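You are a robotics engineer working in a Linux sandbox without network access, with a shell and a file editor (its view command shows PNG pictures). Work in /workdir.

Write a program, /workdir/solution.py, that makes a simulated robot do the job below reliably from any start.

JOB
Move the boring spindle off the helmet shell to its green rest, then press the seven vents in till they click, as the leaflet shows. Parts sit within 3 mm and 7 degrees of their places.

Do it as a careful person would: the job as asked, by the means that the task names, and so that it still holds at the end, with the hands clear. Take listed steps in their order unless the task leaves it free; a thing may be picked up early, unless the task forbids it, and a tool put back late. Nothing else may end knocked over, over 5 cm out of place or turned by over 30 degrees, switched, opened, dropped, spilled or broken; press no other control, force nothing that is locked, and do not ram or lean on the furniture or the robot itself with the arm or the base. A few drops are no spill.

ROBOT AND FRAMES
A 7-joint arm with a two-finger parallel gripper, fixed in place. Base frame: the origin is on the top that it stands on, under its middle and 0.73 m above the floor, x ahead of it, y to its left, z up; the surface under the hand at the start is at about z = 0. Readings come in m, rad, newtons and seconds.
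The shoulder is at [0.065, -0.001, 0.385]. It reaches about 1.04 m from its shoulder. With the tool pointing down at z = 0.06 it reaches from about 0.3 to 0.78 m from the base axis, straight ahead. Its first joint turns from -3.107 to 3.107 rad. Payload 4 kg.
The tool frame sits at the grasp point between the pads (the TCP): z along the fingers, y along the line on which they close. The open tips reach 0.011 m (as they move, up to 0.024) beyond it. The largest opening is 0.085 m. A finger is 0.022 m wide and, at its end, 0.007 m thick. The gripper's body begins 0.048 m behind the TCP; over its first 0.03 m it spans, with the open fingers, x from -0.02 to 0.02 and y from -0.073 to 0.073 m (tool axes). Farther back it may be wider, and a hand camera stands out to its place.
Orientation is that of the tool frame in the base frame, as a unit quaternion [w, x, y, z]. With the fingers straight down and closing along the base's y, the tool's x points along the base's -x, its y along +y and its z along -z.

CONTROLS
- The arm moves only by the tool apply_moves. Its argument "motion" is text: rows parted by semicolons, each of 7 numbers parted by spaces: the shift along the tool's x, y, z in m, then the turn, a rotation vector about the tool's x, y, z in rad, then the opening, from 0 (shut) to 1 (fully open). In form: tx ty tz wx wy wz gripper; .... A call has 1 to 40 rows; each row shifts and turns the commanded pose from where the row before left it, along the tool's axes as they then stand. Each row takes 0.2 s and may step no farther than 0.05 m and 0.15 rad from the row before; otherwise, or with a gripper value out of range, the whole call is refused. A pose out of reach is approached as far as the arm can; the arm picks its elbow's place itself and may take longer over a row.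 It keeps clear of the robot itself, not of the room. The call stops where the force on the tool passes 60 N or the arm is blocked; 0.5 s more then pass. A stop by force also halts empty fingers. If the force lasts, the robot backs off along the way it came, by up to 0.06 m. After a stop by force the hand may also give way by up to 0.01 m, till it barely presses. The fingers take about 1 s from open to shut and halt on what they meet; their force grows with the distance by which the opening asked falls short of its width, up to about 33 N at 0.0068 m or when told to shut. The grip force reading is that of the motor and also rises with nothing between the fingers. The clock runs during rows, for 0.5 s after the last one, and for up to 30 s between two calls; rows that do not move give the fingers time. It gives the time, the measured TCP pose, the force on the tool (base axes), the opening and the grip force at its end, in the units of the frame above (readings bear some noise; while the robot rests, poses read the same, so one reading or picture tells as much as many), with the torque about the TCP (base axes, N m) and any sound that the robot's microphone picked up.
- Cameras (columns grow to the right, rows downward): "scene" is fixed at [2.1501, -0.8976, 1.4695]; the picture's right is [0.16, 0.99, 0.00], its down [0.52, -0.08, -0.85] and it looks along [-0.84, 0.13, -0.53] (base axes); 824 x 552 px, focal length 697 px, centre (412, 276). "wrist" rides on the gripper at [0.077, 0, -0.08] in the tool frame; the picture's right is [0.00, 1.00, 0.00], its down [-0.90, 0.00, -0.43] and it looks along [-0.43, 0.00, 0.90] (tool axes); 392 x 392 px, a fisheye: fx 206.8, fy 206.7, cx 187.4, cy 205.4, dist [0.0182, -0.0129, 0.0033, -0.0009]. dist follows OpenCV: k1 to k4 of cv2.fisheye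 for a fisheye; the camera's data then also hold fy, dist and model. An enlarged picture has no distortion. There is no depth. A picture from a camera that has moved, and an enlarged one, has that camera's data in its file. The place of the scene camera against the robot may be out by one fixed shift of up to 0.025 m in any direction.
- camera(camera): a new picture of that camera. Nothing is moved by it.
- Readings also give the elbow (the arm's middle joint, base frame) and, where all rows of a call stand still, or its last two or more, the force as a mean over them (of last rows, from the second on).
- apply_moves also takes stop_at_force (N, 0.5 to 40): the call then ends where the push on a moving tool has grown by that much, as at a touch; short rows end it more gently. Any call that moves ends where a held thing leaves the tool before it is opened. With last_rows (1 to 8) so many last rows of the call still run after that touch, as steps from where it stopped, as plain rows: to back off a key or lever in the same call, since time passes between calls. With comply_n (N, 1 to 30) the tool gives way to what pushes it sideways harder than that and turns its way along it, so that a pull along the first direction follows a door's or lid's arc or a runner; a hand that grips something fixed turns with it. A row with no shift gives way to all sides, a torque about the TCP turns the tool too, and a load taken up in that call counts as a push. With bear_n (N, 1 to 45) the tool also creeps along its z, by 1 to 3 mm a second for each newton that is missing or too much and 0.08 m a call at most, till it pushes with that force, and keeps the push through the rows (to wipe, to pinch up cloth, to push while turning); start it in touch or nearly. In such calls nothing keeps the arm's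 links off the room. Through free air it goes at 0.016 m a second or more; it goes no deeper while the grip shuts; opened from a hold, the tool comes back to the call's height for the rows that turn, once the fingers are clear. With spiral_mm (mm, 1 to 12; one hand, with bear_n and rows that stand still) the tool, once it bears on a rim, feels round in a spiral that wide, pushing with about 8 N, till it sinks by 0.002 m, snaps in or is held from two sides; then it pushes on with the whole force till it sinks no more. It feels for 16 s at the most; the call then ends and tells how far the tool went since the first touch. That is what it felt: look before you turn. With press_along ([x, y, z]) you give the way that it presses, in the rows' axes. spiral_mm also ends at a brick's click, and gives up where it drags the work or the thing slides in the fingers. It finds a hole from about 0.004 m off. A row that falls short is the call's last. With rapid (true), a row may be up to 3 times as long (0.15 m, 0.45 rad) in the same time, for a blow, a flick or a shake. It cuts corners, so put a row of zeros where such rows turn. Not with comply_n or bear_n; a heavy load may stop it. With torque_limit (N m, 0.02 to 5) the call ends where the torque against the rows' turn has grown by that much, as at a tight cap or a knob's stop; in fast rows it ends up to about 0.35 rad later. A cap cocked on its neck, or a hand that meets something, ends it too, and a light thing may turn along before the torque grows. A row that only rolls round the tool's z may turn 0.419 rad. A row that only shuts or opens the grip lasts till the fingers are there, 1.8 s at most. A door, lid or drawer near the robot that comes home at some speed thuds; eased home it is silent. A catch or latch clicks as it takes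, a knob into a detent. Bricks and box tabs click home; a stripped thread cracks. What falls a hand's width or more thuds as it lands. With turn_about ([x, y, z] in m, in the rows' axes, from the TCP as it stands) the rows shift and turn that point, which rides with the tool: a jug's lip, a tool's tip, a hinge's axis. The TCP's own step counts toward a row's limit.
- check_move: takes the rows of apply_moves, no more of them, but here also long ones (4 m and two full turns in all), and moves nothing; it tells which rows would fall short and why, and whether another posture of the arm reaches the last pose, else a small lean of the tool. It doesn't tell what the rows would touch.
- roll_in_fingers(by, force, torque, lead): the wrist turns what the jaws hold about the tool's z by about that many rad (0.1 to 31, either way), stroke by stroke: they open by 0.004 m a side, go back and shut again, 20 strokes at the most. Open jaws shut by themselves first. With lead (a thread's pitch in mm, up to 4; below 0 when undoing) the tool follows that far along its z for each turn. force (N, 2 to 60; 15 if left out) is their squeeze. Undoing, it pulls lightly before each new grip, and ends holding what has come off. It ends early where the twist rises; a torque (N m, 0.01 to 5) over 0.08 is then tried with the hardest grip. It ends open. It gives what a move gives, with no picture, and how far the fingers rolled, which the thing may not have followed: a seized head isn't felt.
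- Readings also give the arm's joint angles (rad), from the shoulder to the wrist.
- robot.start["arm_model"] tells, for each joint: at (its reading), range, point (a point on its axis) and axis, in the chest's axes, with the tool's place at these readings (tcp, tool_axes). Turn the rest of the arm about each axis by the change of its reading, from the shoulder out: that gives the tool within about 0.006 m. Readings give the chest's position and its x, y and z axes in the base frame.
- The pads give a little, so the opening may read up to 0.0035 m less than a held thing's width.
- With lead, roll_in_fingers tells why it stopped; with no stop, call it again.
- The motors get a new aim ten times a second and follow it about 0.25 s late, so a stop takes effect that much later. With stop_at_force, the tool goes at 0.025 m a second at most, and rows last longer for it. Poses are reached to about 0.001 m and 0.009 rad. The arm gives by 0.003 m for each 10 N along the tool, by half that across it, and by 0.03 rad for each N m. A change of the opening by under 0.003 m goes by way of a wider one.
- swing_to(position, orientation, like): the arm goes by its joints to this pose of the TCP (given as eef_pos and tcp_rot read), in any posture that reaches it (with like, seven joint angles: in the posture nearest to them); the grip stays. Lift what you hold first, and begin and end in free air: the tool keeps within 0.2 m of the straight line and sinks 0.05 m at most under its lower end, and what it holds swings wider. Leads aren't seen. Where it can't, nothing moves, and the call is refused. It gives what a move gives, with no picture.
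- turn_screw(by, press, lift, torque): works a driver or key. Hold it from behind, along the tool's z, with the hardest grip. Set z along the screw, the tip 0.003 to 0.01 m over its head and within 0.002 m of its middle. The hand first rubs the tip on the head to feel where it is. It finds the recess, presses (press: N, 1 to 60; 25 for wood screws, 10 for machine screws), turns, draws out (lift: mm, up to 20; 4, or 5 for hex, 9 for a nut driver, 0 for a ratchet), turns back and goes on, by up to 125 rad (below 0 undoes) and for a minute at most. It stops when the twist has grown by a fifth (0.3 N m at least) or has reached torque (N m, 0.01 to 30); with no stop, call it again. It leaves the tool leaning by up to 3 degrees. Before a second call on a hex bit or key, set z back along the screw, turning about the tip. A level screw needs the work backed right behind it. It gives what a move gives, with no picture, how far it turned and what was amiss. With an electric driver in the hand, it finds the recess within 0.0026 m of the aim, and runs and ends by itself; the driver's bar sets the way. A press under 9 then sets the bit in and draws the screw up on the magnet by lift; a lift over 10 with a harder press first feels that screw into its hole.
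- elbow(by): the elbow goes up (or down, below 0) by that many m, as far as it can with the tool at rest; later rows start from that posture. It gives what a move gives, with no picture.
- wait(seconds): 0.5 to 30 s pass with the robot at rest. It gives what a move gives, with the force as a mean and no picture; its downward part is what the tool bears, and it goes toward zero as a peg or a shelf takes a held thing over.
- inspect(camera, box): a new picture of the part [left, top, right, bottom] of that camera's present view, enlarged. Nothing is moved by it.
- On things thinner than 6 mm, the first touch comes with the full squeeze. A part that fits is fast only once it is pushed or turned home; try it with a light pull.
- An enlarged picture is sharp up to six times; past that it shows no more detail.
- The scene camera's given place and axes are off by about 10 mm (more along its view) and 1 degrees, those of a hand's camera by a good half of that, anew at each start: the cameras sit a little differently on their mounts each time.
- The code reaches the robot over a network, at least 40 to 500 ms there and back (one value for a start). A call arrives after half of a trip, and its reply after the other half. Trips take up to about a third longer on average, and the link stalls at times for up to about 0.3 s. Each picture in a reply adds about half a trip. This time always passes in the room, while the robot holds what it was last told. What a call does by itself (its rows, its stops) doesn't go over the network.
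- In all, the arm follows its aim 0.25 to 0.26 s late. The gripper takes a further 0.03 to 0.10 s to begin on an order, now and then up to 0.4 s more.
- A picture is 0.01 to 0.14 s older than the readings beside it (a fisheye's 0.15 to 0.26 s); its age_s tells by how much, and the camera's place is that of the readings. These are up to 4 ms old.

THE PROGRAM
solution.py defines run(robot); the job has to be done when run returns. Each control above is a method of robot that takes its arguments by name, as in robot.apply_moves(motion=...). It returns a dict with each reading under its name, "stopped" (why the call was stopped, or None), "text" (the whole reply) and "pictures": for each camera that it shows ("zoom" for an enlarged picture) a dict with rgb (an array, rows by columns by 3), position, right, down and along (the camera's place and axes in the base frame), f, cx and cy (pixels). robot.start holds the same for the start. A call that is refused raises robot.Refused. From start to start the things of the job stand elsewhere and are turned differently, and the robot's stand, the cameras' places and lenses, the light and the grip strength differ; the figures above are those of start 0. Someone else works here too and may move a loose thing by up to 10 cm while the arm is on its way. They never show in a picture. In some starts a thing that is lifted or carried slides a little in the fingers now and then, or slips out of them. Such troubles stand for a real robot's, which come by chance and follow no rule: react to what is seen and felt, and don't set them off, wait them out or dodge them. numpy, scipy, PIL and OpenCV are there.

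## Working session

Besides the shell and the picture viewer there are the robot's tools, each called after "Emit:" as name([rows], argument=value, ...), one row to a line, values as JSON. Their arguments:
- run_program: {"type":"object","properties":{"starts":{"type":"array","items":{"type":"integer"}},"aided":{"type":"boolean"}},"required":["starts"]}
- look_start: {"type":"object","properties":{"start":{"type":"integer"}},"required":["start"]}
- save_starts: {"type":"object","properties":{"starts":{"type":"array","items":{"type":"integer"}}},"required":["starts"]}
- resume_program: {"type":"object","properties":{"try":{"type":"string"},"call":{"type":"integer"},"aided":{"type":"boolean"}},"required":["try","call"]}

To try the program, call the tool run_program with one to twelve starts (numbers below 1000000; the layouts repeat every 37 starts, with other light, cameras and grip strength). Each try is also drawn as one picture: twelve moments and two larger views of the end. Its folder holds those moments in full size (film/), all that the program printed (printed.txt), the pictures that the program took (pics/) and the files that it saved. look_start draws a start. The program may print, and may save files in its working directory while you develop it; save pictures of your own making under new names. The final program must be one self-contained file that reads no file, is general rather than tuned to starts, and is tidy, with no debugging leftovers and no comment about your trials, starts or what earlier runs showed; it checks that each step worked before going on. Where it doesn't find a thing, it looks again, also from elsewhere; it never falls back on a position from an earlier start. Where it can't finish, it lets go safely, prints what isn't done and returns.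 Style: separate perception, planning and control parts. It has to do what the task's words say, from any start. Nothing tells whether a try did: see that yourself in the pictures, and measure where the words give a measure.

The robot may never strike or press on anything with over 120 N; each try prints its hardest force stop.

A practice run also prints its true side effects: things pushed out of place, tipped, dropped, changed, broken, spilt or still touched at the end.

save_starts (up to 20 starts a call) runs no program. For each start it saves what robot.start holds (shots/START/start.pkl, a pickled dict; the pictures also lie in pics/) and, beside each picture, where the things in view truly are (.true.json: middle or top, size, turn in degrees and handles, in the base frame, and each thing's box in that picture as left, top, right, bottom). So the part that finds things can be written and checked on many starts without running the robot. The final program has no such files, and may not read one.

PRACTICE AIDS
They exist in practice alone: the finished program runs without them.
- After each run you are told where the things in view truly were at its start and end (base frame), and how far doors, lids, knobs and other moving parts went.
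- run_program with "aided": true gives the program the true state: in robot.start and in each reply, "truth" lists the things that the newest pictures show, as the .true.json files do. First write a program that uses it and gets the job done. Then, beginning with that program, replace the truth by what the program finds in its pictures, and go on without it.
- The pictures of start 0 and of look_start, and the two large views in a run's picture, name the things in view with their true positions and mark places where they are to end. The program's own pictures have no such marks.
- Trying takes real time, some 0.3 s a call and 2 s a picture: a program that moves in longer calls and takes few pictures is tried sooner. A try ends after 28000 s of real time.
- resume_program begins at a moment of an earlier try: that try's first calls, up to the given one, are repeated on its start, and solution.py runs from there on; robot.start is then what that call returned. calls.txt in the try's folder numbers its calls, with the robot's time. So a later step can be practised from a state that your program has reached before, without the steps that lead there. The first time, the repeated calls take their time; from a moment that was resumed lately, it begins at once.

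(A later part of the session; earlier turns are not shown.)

View /workdir/view/a.png

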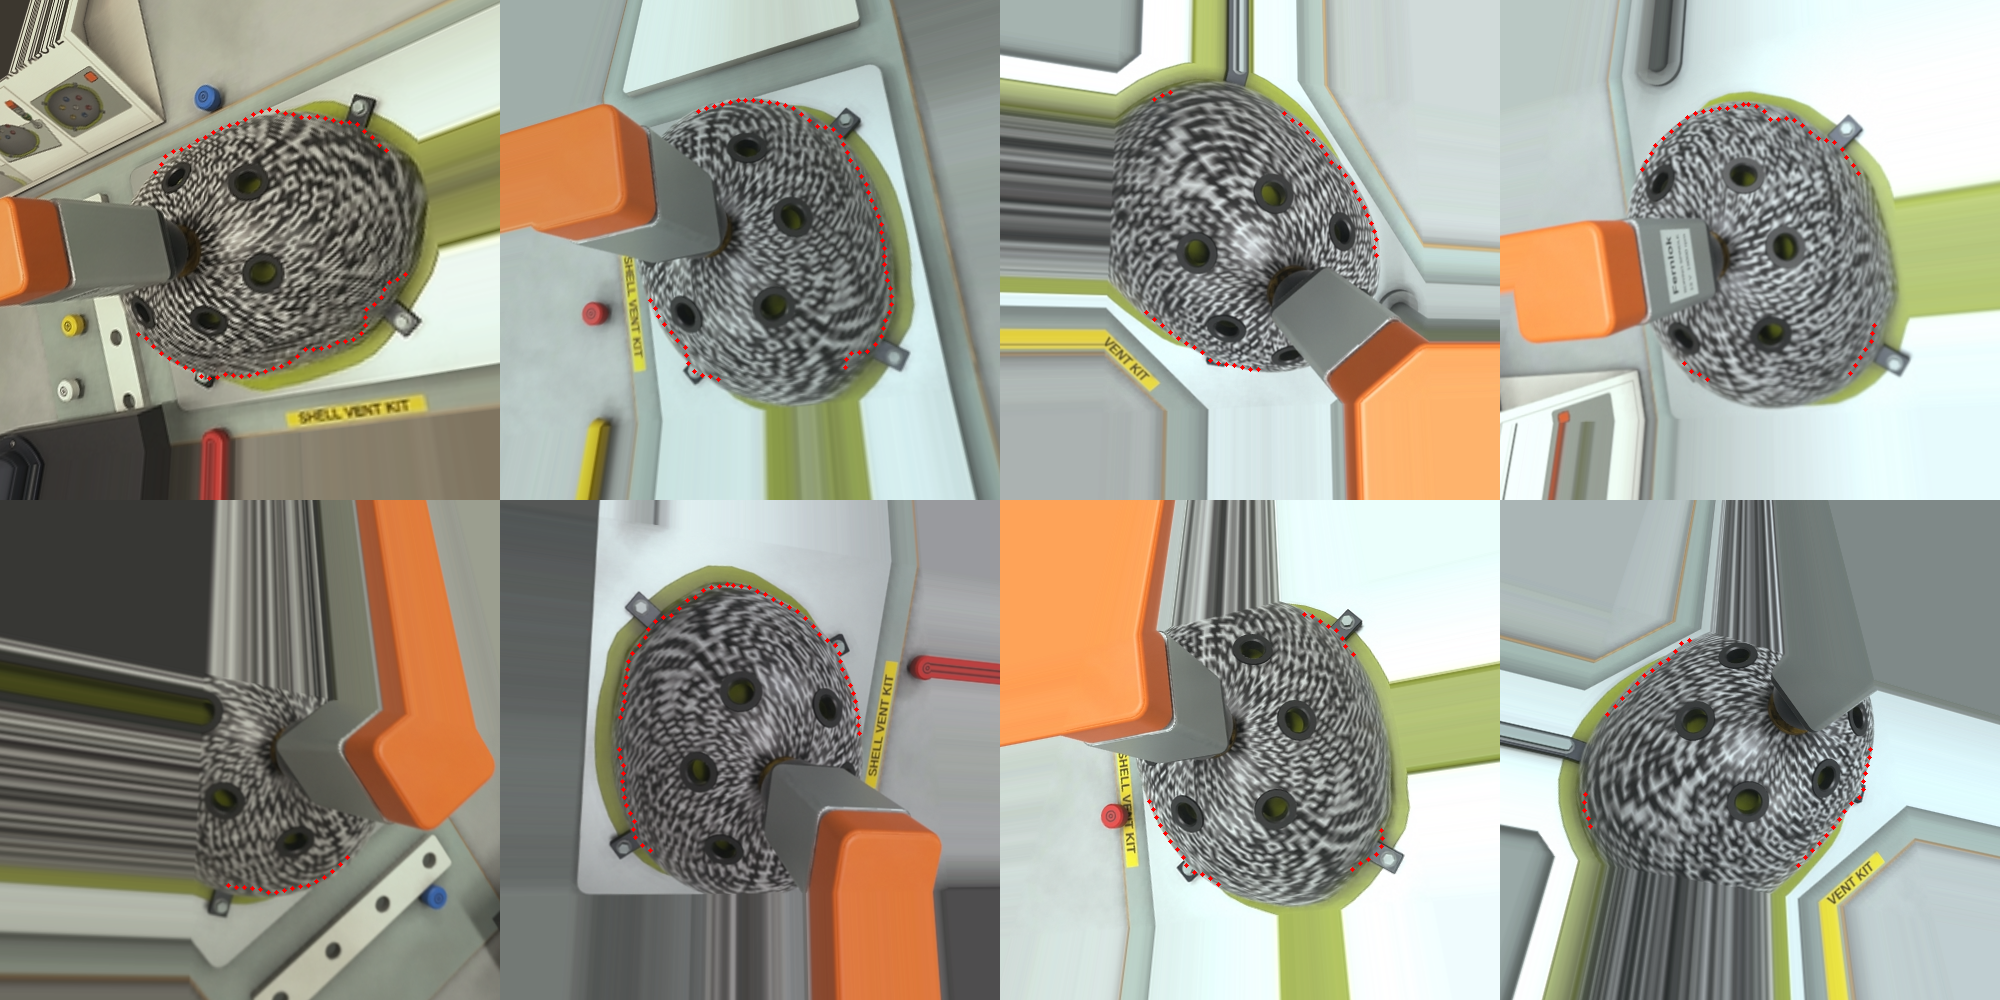

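```bash
cd /workdir && ls && wc -l src/*.py && cat src/00_head.py
```

```text
exp
pics
runs
shots
solution.py
src
src_bak_015
start0
tools
view
  218 src/00_head.py
  137 src/10_cam.py
  100 src/11_calib.py
  203 src/12_vent.py
  165 src/13_spindle.py
  522 src/20_plan.py
  121 src/30_control.py
  545 src/40_job.py
 2011 total
"""Vented helmet shell: park the boring spindle on its rest, then press the seven vents in.

Sections: geometry, drawings, perception, planning, control, the job.
Lengths are in m and angles in rad; coordinates are the base frame's unless named otherwise.
"""
from dataclasses import dataclass, replace
from itertools import islice

import cv2
import numpy as np
from scipy.ndimage import binary_fill_holes, map_coordinates, maximum_filter
from scipy.optimize import least_squares, minimize
from scipy.sparse.csgraph import dijkstra
from scipy.spatial.transform import Rotation

# ======================================================================================
# Geometry
# ======================================================================================

EX, EY, UP = np.eye(3)


def dot(a, b):
    return np.einsum("...i,...i->...", a, b)


def norm(v):
    return np.sqrt(dot(v, v))


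def unit(v):
    v = np.asarray(v, float)
    return v / np.maximum(norm(v), 1e-12)[..., None]


def angle(a, b):
    return np.arccos(np.clip(dot(unit(a), unit(b)), -1, 1))


def wrap(angles):
    return (angles + np.pi) % (2 * np.pi) - np.pi


def turn(vectors):
    """Rotation matrices of rotation vectors."""
    vectors = np.asarray(vectors, float)
    return Rotation.from_rotvec(vectors.reshape(-1, 3)).as_matrix().reshape(*vectors.shape, 3)


def turn_about(axis, angles):
    return turn(np.multiply.outer(angles, axis))


def turn_onto(a, b):
    """The least rotation that takes direction a onto direction b."""
    axis = np.cross(a, b)
    return turn((unit(axis) if norm(axis) > 1e-9 else across(a)[0]) * angle(a, b))


def across(axis):
    """Two unit vectors square to the axis and to each other; the first one is level."""
    first = unit(np.cross(UP, axis)) if norm(axis[:2]) > 1e-6 else EY
    return first, np.cross(axis, first)


def axes_along(axis):
    return np.c_[(*across(axis), axis)]


def circle(count):
    return np.linspace(0, 2 * np.pi, count, endpoint=False)


def spokes(axis, count):
    a, b = across(axis)
    return np.outer(np.cos(circle(count)), a) + np.outer(np.sin(circle(count)), b)


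def directions(count):
    """Directions all round, pi / count apart."""
    rings = [np.sin(tilt) * spokes(UP, int(2 * count * np.sin(tilt))) + np.cos(tilt) * UP
             for tilt in np.linspace(0, np.pi, count + 1)[1:-1]]
    return np.concatenate([[UP, -UP]] + rings)


def grid(*axes):
    return np.stack(np.meshgrid(*axes, indexing="ij"), -1).reshape(-1, len(axes))


def steps(low, high, step):
    return np.arange(low, high + step / 2, step)


@dataclass(eq=False)
class Frame:
    """A place and three axes (the columns of R)."""
    p: np.ndarray
    R: np.ndarray

    def out(self, local):
        return self.p + np.asarray(local) @ self.R.T

    def local(self, points):
        return (points - self.p) @ self.R

    def shifted(self, by):
        return Frame(self.p + by, self.R)

    def backed(self, distance):
        return self.shifted(-distance * self.R[:, 2])

    def within(self, frame):
        return replace(self, p=frame.local(self.p), R=frame.R.T @ self.R)

    def out_of(self, frame):
        return replace(self, p=frame.out(self.p), R=frame.R @ self.R)


def level_frame(x, y, yaw):
    return Frame(np.array([x, y, 0.0]), turn(UP * yaw))


@dataclass(eq=False)
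class Part:
    """A round thing. For a vent: the middle of its head, and its axis from stem to head."""
    centre: np.ndarray
    axis: np.ndarray
    colour: str = ""
    score: float = 0.0

    def within(self, frame):
        return replace(self, centre=frame.local(self.centre), axis=self.axis @ frame.R)

    def out_of(self, frame):
        return replace(self, centre=frame.out(self.centre), axis=frame.R @ self.axis)

    def shifted(self, by):
        return replace(self, centre=self.centre + by)


# ======================================================================================
# Drawings
# ======================================================================================

# A vent's outline as (radius, height over the middle of its head), from stem to top.
VENT_PROFILE = np.array([(0.0064, -0.0155), (0.0078, -0.0141), (0.0078, -0.0065),
                         (0.012, -0.0065), (0.012, 0.0043), (0.0102, 0.0065)])
VENT_TARGET_RINGS = (0.00233, 0.00424, 0.0055)
HEAD_RADIUS, HEAD_HALF, STEM_RADIUS, STEM_LENGTH = 0.012, 0.0065, 0.0078, 0.009


def vent_height(axis):
    """How high the middle of a vent's head stands over its lowest point."""
    return np.max(VENT_PROFILE @ [norm(axis[:2]), -axis[2]])


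# The jig's frame lies under the crown hole, with x towards the rest and y towards the leaflet.
# The collars are listed in the leaflet's order, each with the colour of its vent.
COLLARS = [Part(np.array(centre), unit(axis), colour) for colour, centre, axis in (
    ("white", (0.0, 0.0, 0.181), (0, 0, 1)),
    ("yellow", (-0.0547, -0.0315, 0.1667), (-0.42, -0.35, 1)),
    ("yellow", (-0.0525, 0.0296, 0.1670), (-0.42, 0.35, 1)),
    ("blue", (-0.0005, -0.0491, 0.1669), (0, -0.68, 1)),
    ("blue", (-0.0002, 0.0518, 0.1666), (0, 0.64, 1)),
    ("red", (0.0484, -0.0283, 0.1671), (0.44, -0.39, 1)),
    ("red", (0.0537, 0.0303, 0.1673), (0.46, 0.32, 1)))]
COLLAR_RADIUS = 0.0134
RACKS = [grid([-0.2278], steps(-0.1093, 0.1007, 0.07), [0.022]),
         grid([0.2923], steps(-0.1046, 0.0354, 0.07), [0.022])]
RACK_HOLE_RADIUS = 0.0083
REST_TOP, REST_RADIUS, REST_DEPTH = np.array([0.1919, 0.0853, 0.146]), 0.024, 0.024
SHELL_CENTRE, SHELL_HALF = np.array([0, 0, 0.025]), np.array([0.145, 0.117, 0.155])
# Board, jig plate and racks as (x from, x to, y from, y to, top).
SLABS = np.array([(-0.364, 0.396, -0.164, 0.156, 0.010), (-0.163, 0.232, -0.129, 0.131, 0.020),
                  (-0.250, -0.207, -0.132, 0.121, 0.022), (0.271, 0.314, -0.127, 0.056, 0.022)])
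CLAMPS = grid([-0.117, 0.111], [-0.097, 0.097], [0.03])
# Convex bodies as faces (outward normal, offset): the leaflet on its stand and the two walls.
SURROUNDINGS = [np.array([(1, 0, 0, -0.105), (0, -0.805, 0.593, -0.130), (0, 0, 1, 0.275)]),
                np.array([(1, 0, 0, -0.60)]), np.array([(0, -1, 0, -0.37)])]

# The spindle's outline as (half width, corner radius, height over the foot of its flange): bit,
# pilot, flange, neck and nose are round; collar, body and cap are square.
SPINDLE_PROFILE = np.array([
    (2.8, 2.8, -16), (2.8, 2.8, -9), (7, 7, -9), (7, 7, 0), (16.6, 16.6, 0), (16.6, 16.6, 4.2),
    (11, 11, 4.2), (11, 11, 16.3), (18.5, 18.5, 16.3), (19.3, 19.3, 37), (21.2, 5, 37),
    (22, 5, 42.6), (21.8, 5, 112.9), (21.3, 6, 136.8), (20.3, 5, 138)]) / 1000
SPINDLE_BIT, SPINDLE_TOP, SPINDLE_WIDTH = 0.016, 0.138, 0.044
SPINDLE_BOX = np.array([(-0.024, -0.024, -SPINDLE_BIT), (0.024, 0.024, SPINDLE_TOP)])
CAP_MIDDLE, SPINDLE_BALANCE = 0.126, 0.075

# The robot: its links, its joint ranges, and the stand as a box and as upright cylinders
# (x, y, radius, from z, to z).
SHOULDER, UPPER_ARM, FOREARM, HAND_LENGTH = np.array([0.06, 0, 0.3848]), 0.4208, 0.3143, 0.3095
JOINT_LOW = np.array([-3.05, -2.19, -3.05, 0.04, -3.05, -2.04, -3.05])
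JOINT_HIGH = np.array([3.05, 2.19, 3.05, 2.53, 3.05, 2.04, 3.05])
STAND_PLATE = np.array([(-0.10, -0.14, 0.07), (0.11, 0.21, 0.10)])
STAND_POSTS = [(0, 0, 0.11, -0.1, 0.07), (0.06, 0, 0.05, 0.1, 0.44),
               (-0.067, 0.167, 0.045, 0.1, 0.13), (-0.067, 0.167, 0.03, 0.1, 0.9),
               (-0.067, 0.167, 0.08, 0.86, 1.2)]
CAMERA = Frame(np.array([0.077, 0, -0.08]), np.c_[EY, unit([-0.9027, 0, -0.4302]),
                                                  unit([-0.4302, 0, 0.9027])])
TOOL_DOWN = np.diag([-1.0, 1.0, -1.0])
PAD_HALF, PAD_TIP, FULL_OPENING = 0.011, 0.024, 0.085


def hand_balls(opening):
    """The hand in the tool frame, as balls (x, y, z, radius) that include a small margin."""
    w = opening / 2
    pad = grid([-PAD_HALF, 0, PAD_HALF], [w, w + 0.007], [PAD_TIP], [0.001])
    side = np.r_[pad, grid([-0.0075, 0.0075], [w + 0.0035], [0.016, 0.004], [0.0055]),
                 [(0, w + 0.007, 0.010, 0.009), (0, w + 0.009, -0.006, 0.013),
                  (0, w + 0.017, -0.027, 0.023), (0, 0.045, -0.055, 0.027),
                  (0, 0.043, -0.082, 0.028), (0, 0.015, -0.072, 0.03),
                  (-0.042, 0.012, -0.102, 0.03), (0.055, 0.028, -0.152, 0.034)]]
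    middle = grid([0], [0], steps(-0.31, -0.11, 0.04), [0.052])
    return np.r_[side, side * [1, -1, 1, 1], middle, [(0.08, 0, -0.096, 0.036)]]
```

```bash
cd /workdir && cat src/20_plan.py
```

```text
# ======================================================================================
# Planning
# ======================================================================================

def beyond(gaps):
    """The signed distance from a box-like body, given the gaps beyond its pairs of faces."""
    return np.sqrt(sum(np.maximum(gap, 0) ** 2 for gap in gaps)) + np.minimum(np.max(gaps, 0), 0)


def box_distance(xyz, low, high):
    return beyond([np.maximum(a - v, v - b) for v, a, b in zip(xyz, low, high)])


def post_distance(xyz, x, y, radius, low, high):
    return beyond([np.hypot(xyz[0] - x, xyz[1] - y) - radius, np.maximum(low - xyz[2], xyz[2] - high)])


class World:
    """The obstacles: the fixtures, the spindle where it stands, loose and seated vents."""

    def __init__(self, jig, spindle=None):
        self.jig, self.spindle = jig, spindle
        self.loose, self.seated = [], []

    def floor(self, points):
        """The height of the table, board, plate or rack under the points."""
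        x, y, _ = np.moveaxis(self.jig.local(points), -1, 0)[..., None]
        x0, x1, y0, y1, top = SLABS.T
        return np.max(top * (x > x0) * (x < x1) * (y > y0) * (y < y1), -1)

    def distance(self, points, ignore=None):
        """How far the points are from the nearest obstacle other than the one to ignore."""
        base = np.ascontiguousarray(points.reshape(-1, 3).T)
        local = np.ascontiguousarray(self.jig.local(base.T).T)
        scaled = (local.T - SHELL_CENTRE) / SHELL_HALF
        found = [base[2], (norm(scaled) - 1) * norm(scaled) / norm(scaled / SHELL_HALF),
                 post_distance(local, *REST_TOP[:2], REST_RADIUS, REST_TOP[2] - REST_DEPTH, REST_TOP[2]),
                 post_distance(local, *REST_TOP[:2], 0.014, 0, REST_TOP[2]),
                 box_distance(base, *STAND_PLATE)]
        found += [post_distance(base, *post) for post in STAND_POSTS]
        found += [np.max(faces[:, :3] @ local - faces[:, 3:], 0) for faces in SURROUNDINGS]
        found += [box_distance(local, (x0, y0, -1), (x1, y1, top)) for x0, x1, y0, y1, top in SLABS]
        found += [norm(local.T - clamp) - 0.02 for clamp in CLAMPS]
        found += [norm(base.T - vent.centre) - 0.015 for vent in self.loose + self.seated
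                  if vent is not ignore]
        if self.spindle is not None and self.spindle is not ignore:
            found.append(box_distance(self.spindle.local(base.T).T, *SPINDLE_BOX))
        return np.min(found, 0).reshape(points.shape[:-1])

    def settled(self, vent, eye):
        """The vent moved along the line of sight onto the surface under it, unless it is
        clearly propped up higher."""
        ray = vent.centre - eye
        gap = vent.centre[2] - vent_height(vent.axis) - self.floor(vent.centre)
        return vent.shifted(-ray * gap / ray[2]) if gap < 0.03 * norm(ray) else vent

    def in_sight(self, eye, points):
        share = np.linspace(0.035 / norm(eye - points), 1, 18).T[..., None]
        return self.distance(points[:, None] + share * (eye - points)[:, None]).min(1) > 0.011

    def cells(self, xs, ys):
        """Places on the jig frame's grid where the head of a loose vent could be."""
        points = self.jig.out(grid(xs, ys, [0]))
        points[:, 2] = self.floor(points) + 0.014
        return points[World(self.jig, self.spindle).distance(points) > 0.004]


def world_at_first(jig):
    return World(jig, Spindle(jig.out(COLLARS[0].centre), jig.R, score=1))


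def stands_on(spindle, place):
    """Whether the spindle stands upright with its flange down on that place."""
    miss = spindle.centre - place - SPINDLE_BALANCE * UP
    return norm(miss[:2]) < 0.006 and abs(miss[2]) < 0.004 and angle(spindle.R[:, 2], UP) < 0.11


def clear_of_hand(tool, opening, points):
    """Whether the hand's camera has the points in its view and not behind the fingers."""
    rays = unit(tool.local(points) - CAMERA.p)
    balls = hand_balls(opening)
    balls = balls[balls[:, 2] > -0.06]
    offsets = balls[:, :3] - CAMERA.p
    hidden = angle(rays[:, None], offsets) < np.arcsin(balls[:, 3] / norm(offsets)) + 0.05
    return ~hidden.any(1) & (angle(rays, CAMERA.R[:, 2]) < 0.85)


def arm_chain(q):
    """The elbow, the wrist and the forearm's axes at the joint angles q."""
    upper = turn_about(UP, q[..., 0]) @ turn_about(EY, q[..., 1])
    fore = upper @ turn_about(-UP, q[..., 2]) @ turn_about(EY, q[..., 3])
    elbow = SHOULDER + UPPER_ARM * upper[..., 2]
    return elbow, elbow + FOREARM * fore[..., 2], fore


def tool_at(q):
    _, wrist, fore = arm_chain(q)
    R = fore @ turn_about(-UP, q[..., 4]) @ turn_about(EY, q[..., 5]) @ turn_about(UP, np.pi - q[..., 6])
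    return Frame(wrist + HAND_LENGTH * R[..., 2], R)


def postures(tool, twist):
    """The joint angles for tool poses, given the third joint's angle and with the sixth bent
    forward; and how far they are from the ends of their ranges (below 0: out of reach)."""
    reach = tool.p - HAND_LENGTH * tool.R[..., 2] - SHOULDER
    cosine = (dot(reach, reach) - UPPER_ARM ** 2 - FOREARM ** 2) / (2 * UPPER_ARM * FOREARM)
    bend = np.arccos(np.clip(cosine, -1, 1))
    ahead, aside = FOREARM * np.sin(bend) * np.cos(twist), -FOREARM * np.sin(bend) * np.sin(twist)
    level = dot(reach[..., :2], reach[..., :2]) - aside ** 2
    out = np.sqrt(np.maximum(level, 0))
    q = np.zeros((*out.shape, 7))
    q[..., 0] = np.arctan2(reach[..., 1], reach[..., 0]) - np.arctan2(aside, out)
    q[..., 1] = np.arctan2(out, reach[..., 2]) - np.arctan2(ahead, UPPER_ARM + FOREARM * np.cos(bend))
    q[..., 2], q[..., 3] = twist, bend
    rest = np.swapaxes(arm_chain(q)[2], -1, -2) @ tool.R
    q[..., 4] = -np.arctan2(rest[..., 1, 2], rest[..., 0, 2])
    q[..., 5] = np.arccos(np.clip(rest[..., 2, 2], -1, 1))
    q[..., 6] = np.pi - np.arctan2(rest[..., 2, 1], -rest[..., 2, 0])
    q = wrap(q)
    room = np.minimum(q - JOINT_LOW, JOINT_HIGH - q).min(-1)
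    return q, np.min([room, q[..., 3] - 0.2, q[..., 5] - 0.2, 4 * (out - 0.08)], 0)


def posture_at(tool, reading):
    """The joint angles, near those read, at which the arm's model has the tool at that pose."""
    def misses(q):
        model = tool_at(q)
        return np.r_[model.p - tool.p, 0.2 * (model.R - tool.R).ravel(), 0.01 * (q - reading)]

    return least_squares(misses, reading).x


def hand_points(tool, balls):
    return tool.p[..., None, :] + balls[:, :3] @ np.swapaxes(tool.R, -1, -2)


def arm_clearance(world, q):
    """The least gap between the arm's links and the world, or the upper arm and the hand."""
    elbow, wrist, _ = arm_chain(q)
    links = [SHOULDER + t * (elbow - SHOULDER) for t in (0.5, 0.62, 0.75, 0.87)]
    links += [elbow + t * (wrist - elbow) for t in np.linspace(0, 0.85, 6)]
    links = np.stack(links, -2)
    hand = hand_points(tool_at(q), np.array([(0, 0, 0), (0, 0, -0.1), (0.06, 0, -0.12)]))
    own = norm(hand[..., None, :] - links[..., None, :4, :]).min((-1, -2)) - 0.13
    return np.minimum(world.distance(links).min(-1) - 0.06, own)


def clearance(world, q, balls):
    hand = world.distance(hand_points(tool_at(q), balls)) - balls[:, 3]
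    return np.minimum(hand.min(-1), arm_clearance(world, q))


def travel_time(a, b):
    return np.abs(a - b).max(-1) / 0.34 + 0.7


def plan_route(world, start, goal, balls, chance):
    """Postures that lead the hand's balls from start to goal with room to spare, or None."""
    ends = np.array([start, goal])
    end_room = clearance(world, ends, balls)

    def free(q):
        wanted = np.minimum(0.7 * end_room, end_room) - 0.002 + 0.06 * np.abs(q[:, None] - ends).max(-1)
        return clearance(world, q, balls) > np.minimum(wanted.min(1), 0.035)

    def passable(a, b):
        return free(np.linspace(a, b, 3 + int(np.abs(a - b).max() / 0.035))).all()

    if passable(start, goal):
        return [start, goal]
    nodes = [ends]
    for q in ends:
        tool = tool_at(q)
        shifts = np.r_[np.outer([0.05, 0.1, 0.17, 0.25, 0.35], UP), np.outer([-0.05, -0.12], tool.R[:, 2]),
                       chance.normal([0, 0, 0.15], 0.1, (25, 3))]
        nodes.append(postures(tool.shifted(shifts), q[2])[0])
    blend = start + chance.random((200, 1)) * (goal - start)
    blend += chance.normal([0, -0.3, 0, -0.1, 0, 0, 0], 0.35, (200, 7)) * np.linspace(0.3, 2, 200)[:, None]
    nodes = np.concatenate(nodes + [blend])
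    usable = np.all((nodes > JOINT_LOW + 0.05) & (nodes < JOINT_HIGH - 0.05), 1) & free(nodes)
    usable &= (nodes[:, 3] > 0.25) & (nodes[:, 5] > 0.15)
    usable[:2] = True
    nodes = nodes[usable]
    costs = travel_time(nodes[:, None], nodes) + 0.5 * norm(nodes[:, None] - nodes) ** 1.5
    passed = set()
    for _ in range(500):
        before = dijkstra(costs, indices=1, return_predecessors=True)[1]
        if before[0] < 0:
            break
        route = [0]
        while route[-1] != 1:
            route.append(before[route[-1]])
        for a, b in zip(route, route[1:]):
            if (a, b) not in passed and not passable(nodes[a], nodes[b]):
                costs[a, b] = costs[b, a] = 0
                break
            passed.add((a, b))
        else:
            return list(nodes[route])
    return None


@dataclass
class Station:
    """A tool pose to work at, the pose from which it is approached in a straight line, and
    the arm's posture there."""
    pose: Frame
    entry: Frame
    posture: np.ndarray
    opening: float
    cost: float
    index: int


TWISTS = steps(-1.5, 1.5, 0.5)


def stations(world, now, poses, costs, backs=0.0, opening=FULL_OPENING, ignore=None, margin=0.0):
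    """Those of the poses that the hand and arm can take, cheapest first. `backs` are the
    shifts from the poses to their entries; `now` is the arm's posture."""
    if not len(costs):
        return []
    backs = np.broadcast_to(backs, poses.p.shape)
    balls = hand_balls(opening)
    points = hand_points(poses, balls)
    gaps = np.min([world.distance(points + t * backs[:, None], ignore) for t in (0, 0.2, 0.5, 1)], 0)
    gaps -= balls[:, 3] + margin
    fingers, body = gaps[:, balls[:, 3] < 0.02].min(1), gaps[:, balls[:, 3] >= 0.02].min(1)
    costs = costs + 0.5 * np.clip(1 - fingers / 0.003, 0, 1) + 2 * np.clip(1 - body / 0.025, 0, 1) ** 2
    keep = np.flatnonzero((fingers > 0) & (body > 0.002))
    if not len(keep):
        return []
    tools = Frame(poses.p[keep, None], poses.R[keep, None])
    (inner, inner_room), (outer, outer_room) = (
        postures(tools.shifted(t * backs[keep, None]), TWISTS) for t in (0, 1))
    room = np.minimum(inner_room, outer_room)
    total = costs[keep, None] + 0.3 * np.abs(TWISTS) + 2 * np.clip(1 - room / 0.3, 0, 1) ** 2
    if now is not None:
        total += 0.12 * travel_time(now, outer)
    total[(room < 0.06) | (np.abs(inner - outer).max(-1) > 0.9)] = np.inf
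    order = np.argsort(total, None)[:min(1500, np.isfinite(total).sum())]
    if not len(order):
        return []
    rows, columns = np.unravel_index(order, total.shape)
    gap = np.minimum(*(arm_clearance(world, q[rows, columns]) for q in (inner, outer)))
    total = total[rows, columns] + 2 * np.clip(1 - gap / 0.04, 0, 1) ** 2
    found = {}
    for k in np.argsort(total):
        index = keep[rows[k]]
        if gap[k] > margin and index not in found and len(found) < 40:
            pose = Frame(poses.p[index], poses.R[index])
            found[index] = Station(pose, pose.shifted(backs[index]), outer[rows[k], columns[k]],
                                   opening, total[k], index)
    return list(found.values())


def vantages(world, now, eyes, yaws, costs=0.0):
    """Stations with the tool upright and the camera at one of the eyes; costs by eye and yaw."""
    R = np.tile(turn_about(UP, yaws) @ TOOL_DOWN, (len(eyes), 1, 1))
    poses = Frame(np.repeat(eyes, len(yaws), 0) - R @ CAMERA.p, R)
    costs = np.broadcast_to(costs, (len(eyes), len(yaws))).ravel()
    return stations(world, now, poses, costs, margin=0.025)


def vantages_round(world, now, point, height, used):
    """Vantages that look at a point from some height over it, from sides other than the used ones."""
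    yaws, radius = circle(12), 0.3 * height + 0.07
    eyes = point + height * UP - radius * turn_about(UP, yaws) @ EX
    costs = 3 * wrap(yaws[:, None] - yaws) ** 2
    for eye in used:
        costs += 6 * np.exp(-(norm(eyes - eye) / (1.2 * radius)) ** 2)[:, None]
    hidden = [not World(world.jig).in_sight(eye, point[None] + 0.01 * UP)[0] for eye in eyes]
    return vantages(world, now, eyes, yaws, costs + 3 * np.array(hidden)[:, None])


def spindle_balls(spindle):
    heights, radii = np.array([(-11, 6), (2, 17), (24, 22), (52, 29), (76, 29), (100, 29), (121, 29)]).T
    return np.c_[spindle.out(np.outer(heights, UP) / 1000), radii / 1000]


def way_out(world, balls):
    """The shift, upright if that scrapes nothing, that takes the balls well clear of the world."""
    ways = unit(UP + np.r_[[(0, 0, 0)], 0.4 * spokes(UP, 8), spokes(UP, 8)])
    shifts = ways[:, None] * steps(0, 0.3, 0.01)[:, None]
    gaps = (world.distance(shifts[:, :, None] + balls[:, :3]) - balls[:, 3])
    scraping = np.maximum(np.minimum(gaps[:, :1], 0) - gaps, 0).max((1, 2))
    best = np.argmin(scraping + 0.012 * angle(ways, UP))
    return shifts[best, np.argmax(gaps[best].min(1) > 0.014)]


def spindle_holds():
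    """Ways for the spindle to sit in the fingers (tool frame) and how poor each is. The table
    gives the fingers' lean in degrees, and in mm the grip's height and how far it stops short."""
    table = [(0, 112, 0, 0), (20, 117, 0, 0.4), (40, 121, 0, 0.8), (135, 55, 6, 1.5)]
    table += [(lean, height, short, 1) for height in (55, 75, 95, 110)
              for lean, short in ((60, 11), (75, 7), (90, 7), (105, 7), (120, 11))]
    table += [(lean, 18, 4, 3) for lean in (150, 165, 180)]
    holds = []
    for lean, height, short, cost in table:
        for side in (-1, 1) if lean % 180 else (1,):
            R = turn(EY * np.radians(side * lean)) @ TOOL_DOWN
            cap_hidden = side * lean > 30
            holds.append((Spindle((short * UP - height * R[:, 2]) / 1000, R), cost + 1.5 * cap_hidden))
    return holds


def tool_holding(held, spindle):
    """The tool poses at which a spindle that is held so has the given poses."""
    R = spindle.R @ held.R.T
    return Frame(spindle.p - R @ held.p, R)


def rest_stations(world, now, held, rest):
    """Ways to stand the held spindle on its rest, rather square to the jig and not turned."""
    yaws = circle(24)
    poses = tool_holding(held, Frame(rest, turn_about(UP, yaws) @ world.jig.R))
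    costs = np.abs(np.sin(2 * yaws))
    if now is not None:
        costs += 0.3 * (3 - np.einsum("nij,ij->n", poses.R, tool_at(now).R))
    return stations(world, now, poses, costs, (SPINDLE_BIT + 0.03) * UP, ignore=world.spindle)


def resting_costs(world, rest):
    """The spindle's holds, each made dearer by how awkward it is to stand it on its rest so."""
    holds = []
    for held, cost in spindle_holds():
        found = rest_stations(world, None, held, rest)
        holds.append((held, cost + (found[min(2, len(found) - 1)].cost if found else 15)))
    return holds


def spindle_stations(world, now, spindle, holds, failed=()):
    """Ways to pick the spindle up, cheapest first; those like the failed poses come late."""
    faces = Frame(spindle.p, spindle.R @ turn_about(UP, circle(4)))
    tools = [tool_holding(held, faces) for held, _ in holds]
    poses = Frame(np.concatenate([tool.p for tool in tools]), np.concatenate([tool.R for tool in tools]))
    costs = np.repeat([cost for _, cost in holds], 4) + 50 * norm((poses.p - spindle.centre)[:, :2])
    costs += 2 * np.abs(poses.R[:, 2, 1]) + repeats(poses, failed)
    found = []
    for opening, extra in ((FULL_OPENING, 0), (0.058, 1)):
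        found += stations(world, now, poses, costs + extra, -0.07 * poses.R[..., 2], opening, spindle)
    return sorted(found, key=lambda station: station.cost)


def repeats(poses, failed):
    """An extra cost for poses that are like the failed ones."""
    return sum(3 * ((np.einsum("nij,ij->n", poses.R, pose.R) > 2.85) & (norm(poses.p - pose.p) < 0.02))
               for pose in failed)


def free_spots(world, now, room):
    """Places on the table with that much room round them, the handiest first, with costs."""
    spots = world.jig.out(grid(steps(-0.35, 0.4, 0.05), [-0.21, -0.25], [0]))
    spots = spots[world.distance(spots + 0.05 * UP) > 0.045]
    for vent in world.loose:
        spots = spots[norm(spots - vent.centre) > room]
    unhandy = 8 * np.abs(norm((spots - SHOULDER)[:, :2]) - 0.46) + norm(spots - tool_at(now).p)
    return [(spots[k], unhandy[k]) for k in np.argsort(unhandy)[:6]]


def lay_down_stations(world, now, held, holds):
    """Ways to lay the held spindle down, or stand it on its cap, for a new grip."""
    lying = turn(EY * np.pi / 2) @ turn_about(UP, circle(4))
    targets, costs = [], []
    for spot, unhandy in free_spots(world, now, 0.11):
        for R in turn_about(UP, circle(8)) @ world.jig.R:
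            targets += [Spindle(spot + UP * SPINDLE_WIDTH / 2 - SPINDLE_BALANCE * face[:, 2], face)
                        for face in R @ lying]
            targets.append(Spindle(spot + UP * SPINDLE_TOP, R @ TOOL_DOWN))
            costs += [unhandy + 3 * abs(R[:, 0] @ world.jig.R[:, 1])] * 4 + [unhandy + 5]
    if not targets:
        return
    poses = tool_holding(held, Frame(*map(np.array, zip(*((t.p, t.R) for t in targets)))))
    found = stations(world, now, poses, np.array(costs), 0.06 * UP, 0.062, margin=-0.002)
    dear = []
    for station in found:
        next_grips = spindle_stations(world, station.posture, targets[station.index], holds)
        if next_grips and next_grips[0].cost < 14:
            yield station
        else:
            dear.append(station)
    yield from dear


WIDE, NARROW = 0.042, 0.031
PAD_CORNERS = grid([-PAD_HALF, PAD_HALF], [0], [PAD_TIP])
FINGERS_ALONG = np.array([0, 0, 1.0])
LEANS = np.linspace(-0.72, 0.72, 13)


def fingertip_lead(centres, direction):
    """How far the fingertips reach past a vent's head middle along a direction (tool frame)."""
    return np.max([dot(corner - centres, direction) for corner in PAD_CORNERS], 0)


def insertable(held):
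    """Whether a vent that is held so (tool frame) can be pressed home."""
    return (angle(-held.axis, FINGERS_ALONG) < 0.8 and abs(held.axis[1]) < 0.3
            and fingertip_lead(held.centre, -held.axis) < HEAD_HALF + 0.001)


def grasps(world, vent, opening, seating):
    """Tool poses that pinch the vent, and their costs. The cheapest hold it ready for its
    hole (`seating` is the cost of that by LEANS); dearer ones let it be stood up, laid on its
    side or just moved, for a new grip."""
    closings = np.r_[spokes(vent.axis, 24), [vent.axis, -vent.axis]]
    closings = closings[np.abs(closings[:, 2]) < 0.3]
    steepest = unit(closings * closings[:, 2:] - UP)
    R = np.stack([np.cross(closings, steepest), closings, steepest], -1)
    R = (R[:, None] @ turn_about(EY, np.radians(steps(-60, 60, 5)))).reshape(-1, 3, 3)
    axes, downs = vent.axis @ R, -R[:, 2]
    lean = np.arctan2(axes[:, 0], -axes[:, 2])
    endwise = np.abs(axes[:, 1]) > 0.5
    centres = grid(steps(-0.009, 0.009, 0.001), [0], steps(0.014, 0.027, 0.0005))
    line = centres[:, None] + axes[:, None, None] * np.linspace(-HEAD_HALF, 0.0043, 12)[:, None]
    inside = np.minimum(PAD_HALF - np.abs(line[..., 0]), PAD_TIP - line[..., 2])
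    hold = np.clip(inside / 0.001, 0, 1).mean(-1) + 20 * np.clip(inside, 0, 0.005).mean(-1)
    hold -= 3 * np.abs(centres[:, 0])
    pads = grid([-0.012, 0.012], np.outer([-1, 1], [opening / 2, opening / 2 + 0.009]).ravel(), [0.005])
    floors = world.floor(vent.centre + pads @ np.swapaxes(R, 1, 2)).max(1)
    hold[fingertip_lead(centres, downs[:, None]) > vent.centre[2] - floors[:, None] - 0.0022] = 0
    sides = unit(FINGERS_ALONG - axes * axes[:, 2:])
    purposes = ((-axes, HEAD_HALF - 0.0012, np.interp(lean, LEANS, seating, 99, 99) + lean ** 2),
                (-axes, 0.013, 3 + np.abs(lean)), (sides, 0.0095, 8 + sides[:, 0] ** 2 + endwise),
                (axes, 0.004, 12 + axes[:, 0] ** 2))
    places, turns, costs = [], [], []
    for direction, lead, cost in purposes:
        merit = hold * (fingertip_lead(centres, direction[:, None]) < lead)
        use = (direction[:, 0] < 0.66) & (direction[:, 2] > 0.55) & (merit.max(1) > 0.45) & (cost < 20)
        middle = vent.centre - np.outer(endwise * STEM_LENGTH / 2, vent.axis)
        places.append((middle - np.einsum("nij,nj->ni", R, centres[merit.argmax(1)]))[use])
        turns.append(R[use])
        costs.append((cost + 3 * (1 - merit.max(1)) + 2 * np.abs(R[:, 2, 1]))[use])
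    return Frame(np.concatenate(places), np.concatenate(turns)), np.concatenate(costs)


def grasp_stations(world, now, vent, seating, failed=()):
    """Ways to pick the vent up, cheapest first; those like the failed poses come late."""
    found = []
    for opening, extra in ((WIDE, 0.0), (NARROW, 0.7)):
        if not found or found[0].cost > 2.5:
            poses, costs = grasps(world, vent, opening, seating)
            found += stations(world, now, poses, costs + extra + repeats(poses, failed),
                              -0.055 * poses.R[..., 2], opening, vent)
    return sorted(found, key=lambda station: station.cost)


def tool_for(held, target, like):
    """The tool pose that brings the held vent to the target with the least turn from `like`."""
    R = turn_onto(like @ held.axis, target.axis) @ like
    return Frame(target.centre - R @ held.centre, R)


def placings(held, target):
    """Tool poses all round the target's axis that bring the held vent there."""
    R = turn_about(target.axis, circle(24)) @ turn_onto(held.axis, target.axis)
    return Frame(target.centre - R @ held.centre, R)


def seat_stations(world, now, held, seat):
    poses = placings(held, seat)
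    return stations(world, now, poses, 0.5 * angle(poses.R[..., 2], -UP), 0.035 * seat.axis,
                    0.036, margin=-0.0015)


def seating_costs(world, seat):
    """How awkward it is to press a vent home that leans in the fingers by each of LEANS."""
    costs = []
    for lean in LEANS:
        axis = np.array([np.sin(lean), 0, -np.cos(lean)])
        centre = PAD_CORNERS[int(lean < 0)] + axis * 0.005 if abs(lean) > 0.3 else FINGERS_ALONG * 0.021
        found = seat_stations(world, None, Part(centre, axis), seat)
        costs.append(found[min(2, len(found) - 1)].cost + (len(found) < 3) if found else 99)
    return np.array(costs) - min(min(costs), 20)


def put_down_stations(world, now, held, seating):
    """Ways to stand or lay the held vent in a free place from which it can be gripped anew,
    each with the vent as it will lie."""
    targets, poses, costs = [], [], []
    for spot, unhandy in free_spots(world, now, 0.09):
        for axis in np.r_[[UP, -UP], spokes(UP, 8) @ world.jig.R.T]:
            target = Part(spot + UP * (vent_height(axis) + 0.001), axis, held.colour)
            ring = placings(held, target)
            rolls_to_edge = abs(axis @ world.jig.R[:, 0])
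            for p, R in zip(ring.p, ring.R):
                if R[2, 2] < -0.45 and abs(R[2, 1]) < 0.3:
                    targets.append(target)
                    poses.append((p, R))
                    costs.append(unhandy + 4 * (1 - axis[2]) + rolls_to_edge + 3 * abs(R[2, 1]))
    if not poses:
        return
    poses = Frame(*map(np.array, zip(*poses)))
    prospects, dear = {}, []
    for station in stations(world, now, poses, np.array(costs), 0.04 * UP, 0.036, margin=-0.001):
        target = targets[station.index]
        if target not in prospects:
            next_grips = grasp_stations(world, station.posture, target, seating)
            prospects[target] = next_grips[0].cost if next_grips else np.inf
        if prospects[target] < 7 - 4 * min(target.axis[2], 0):
            yield station, target
        else:
            dear.append((station, target))
    yield from sorted(dear, key=lambda pair: prospects[pair[1]])


def search_stations(world, now, cells, weights, visited):
    """Vantages over the table, by how much weight of the cells they show from above."""
    eyes = world.jig.out(grid(steps(-0.45, 0.45, 0.1), steps(-0.34, 0.16, 0.1), [0.3, 0.43]))
    eyes = eyes[np.all([norm(eyes - eye) > 0.03 for eye in visited] + [world.distance(eyes) > 0.08], 0)]
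    cells, weights = cells[::1 + len(cells) // 300], weights[::1 + len(cells) // 300]
    gains = np.zeros(len(eyes))
    for k, eye in enumerate(eyes):
        under = angle(eye - cells, UP) < 0.55
        if under.any():
            gains[k] = weights[under] @ world.in_sight(eye, cells[under])
    useful = gains > 0
    if not useful.any():
        return []
    return vantages(world, now, eyes[useful], circle(8), -2 * np.log(gains[useful, None]))
```

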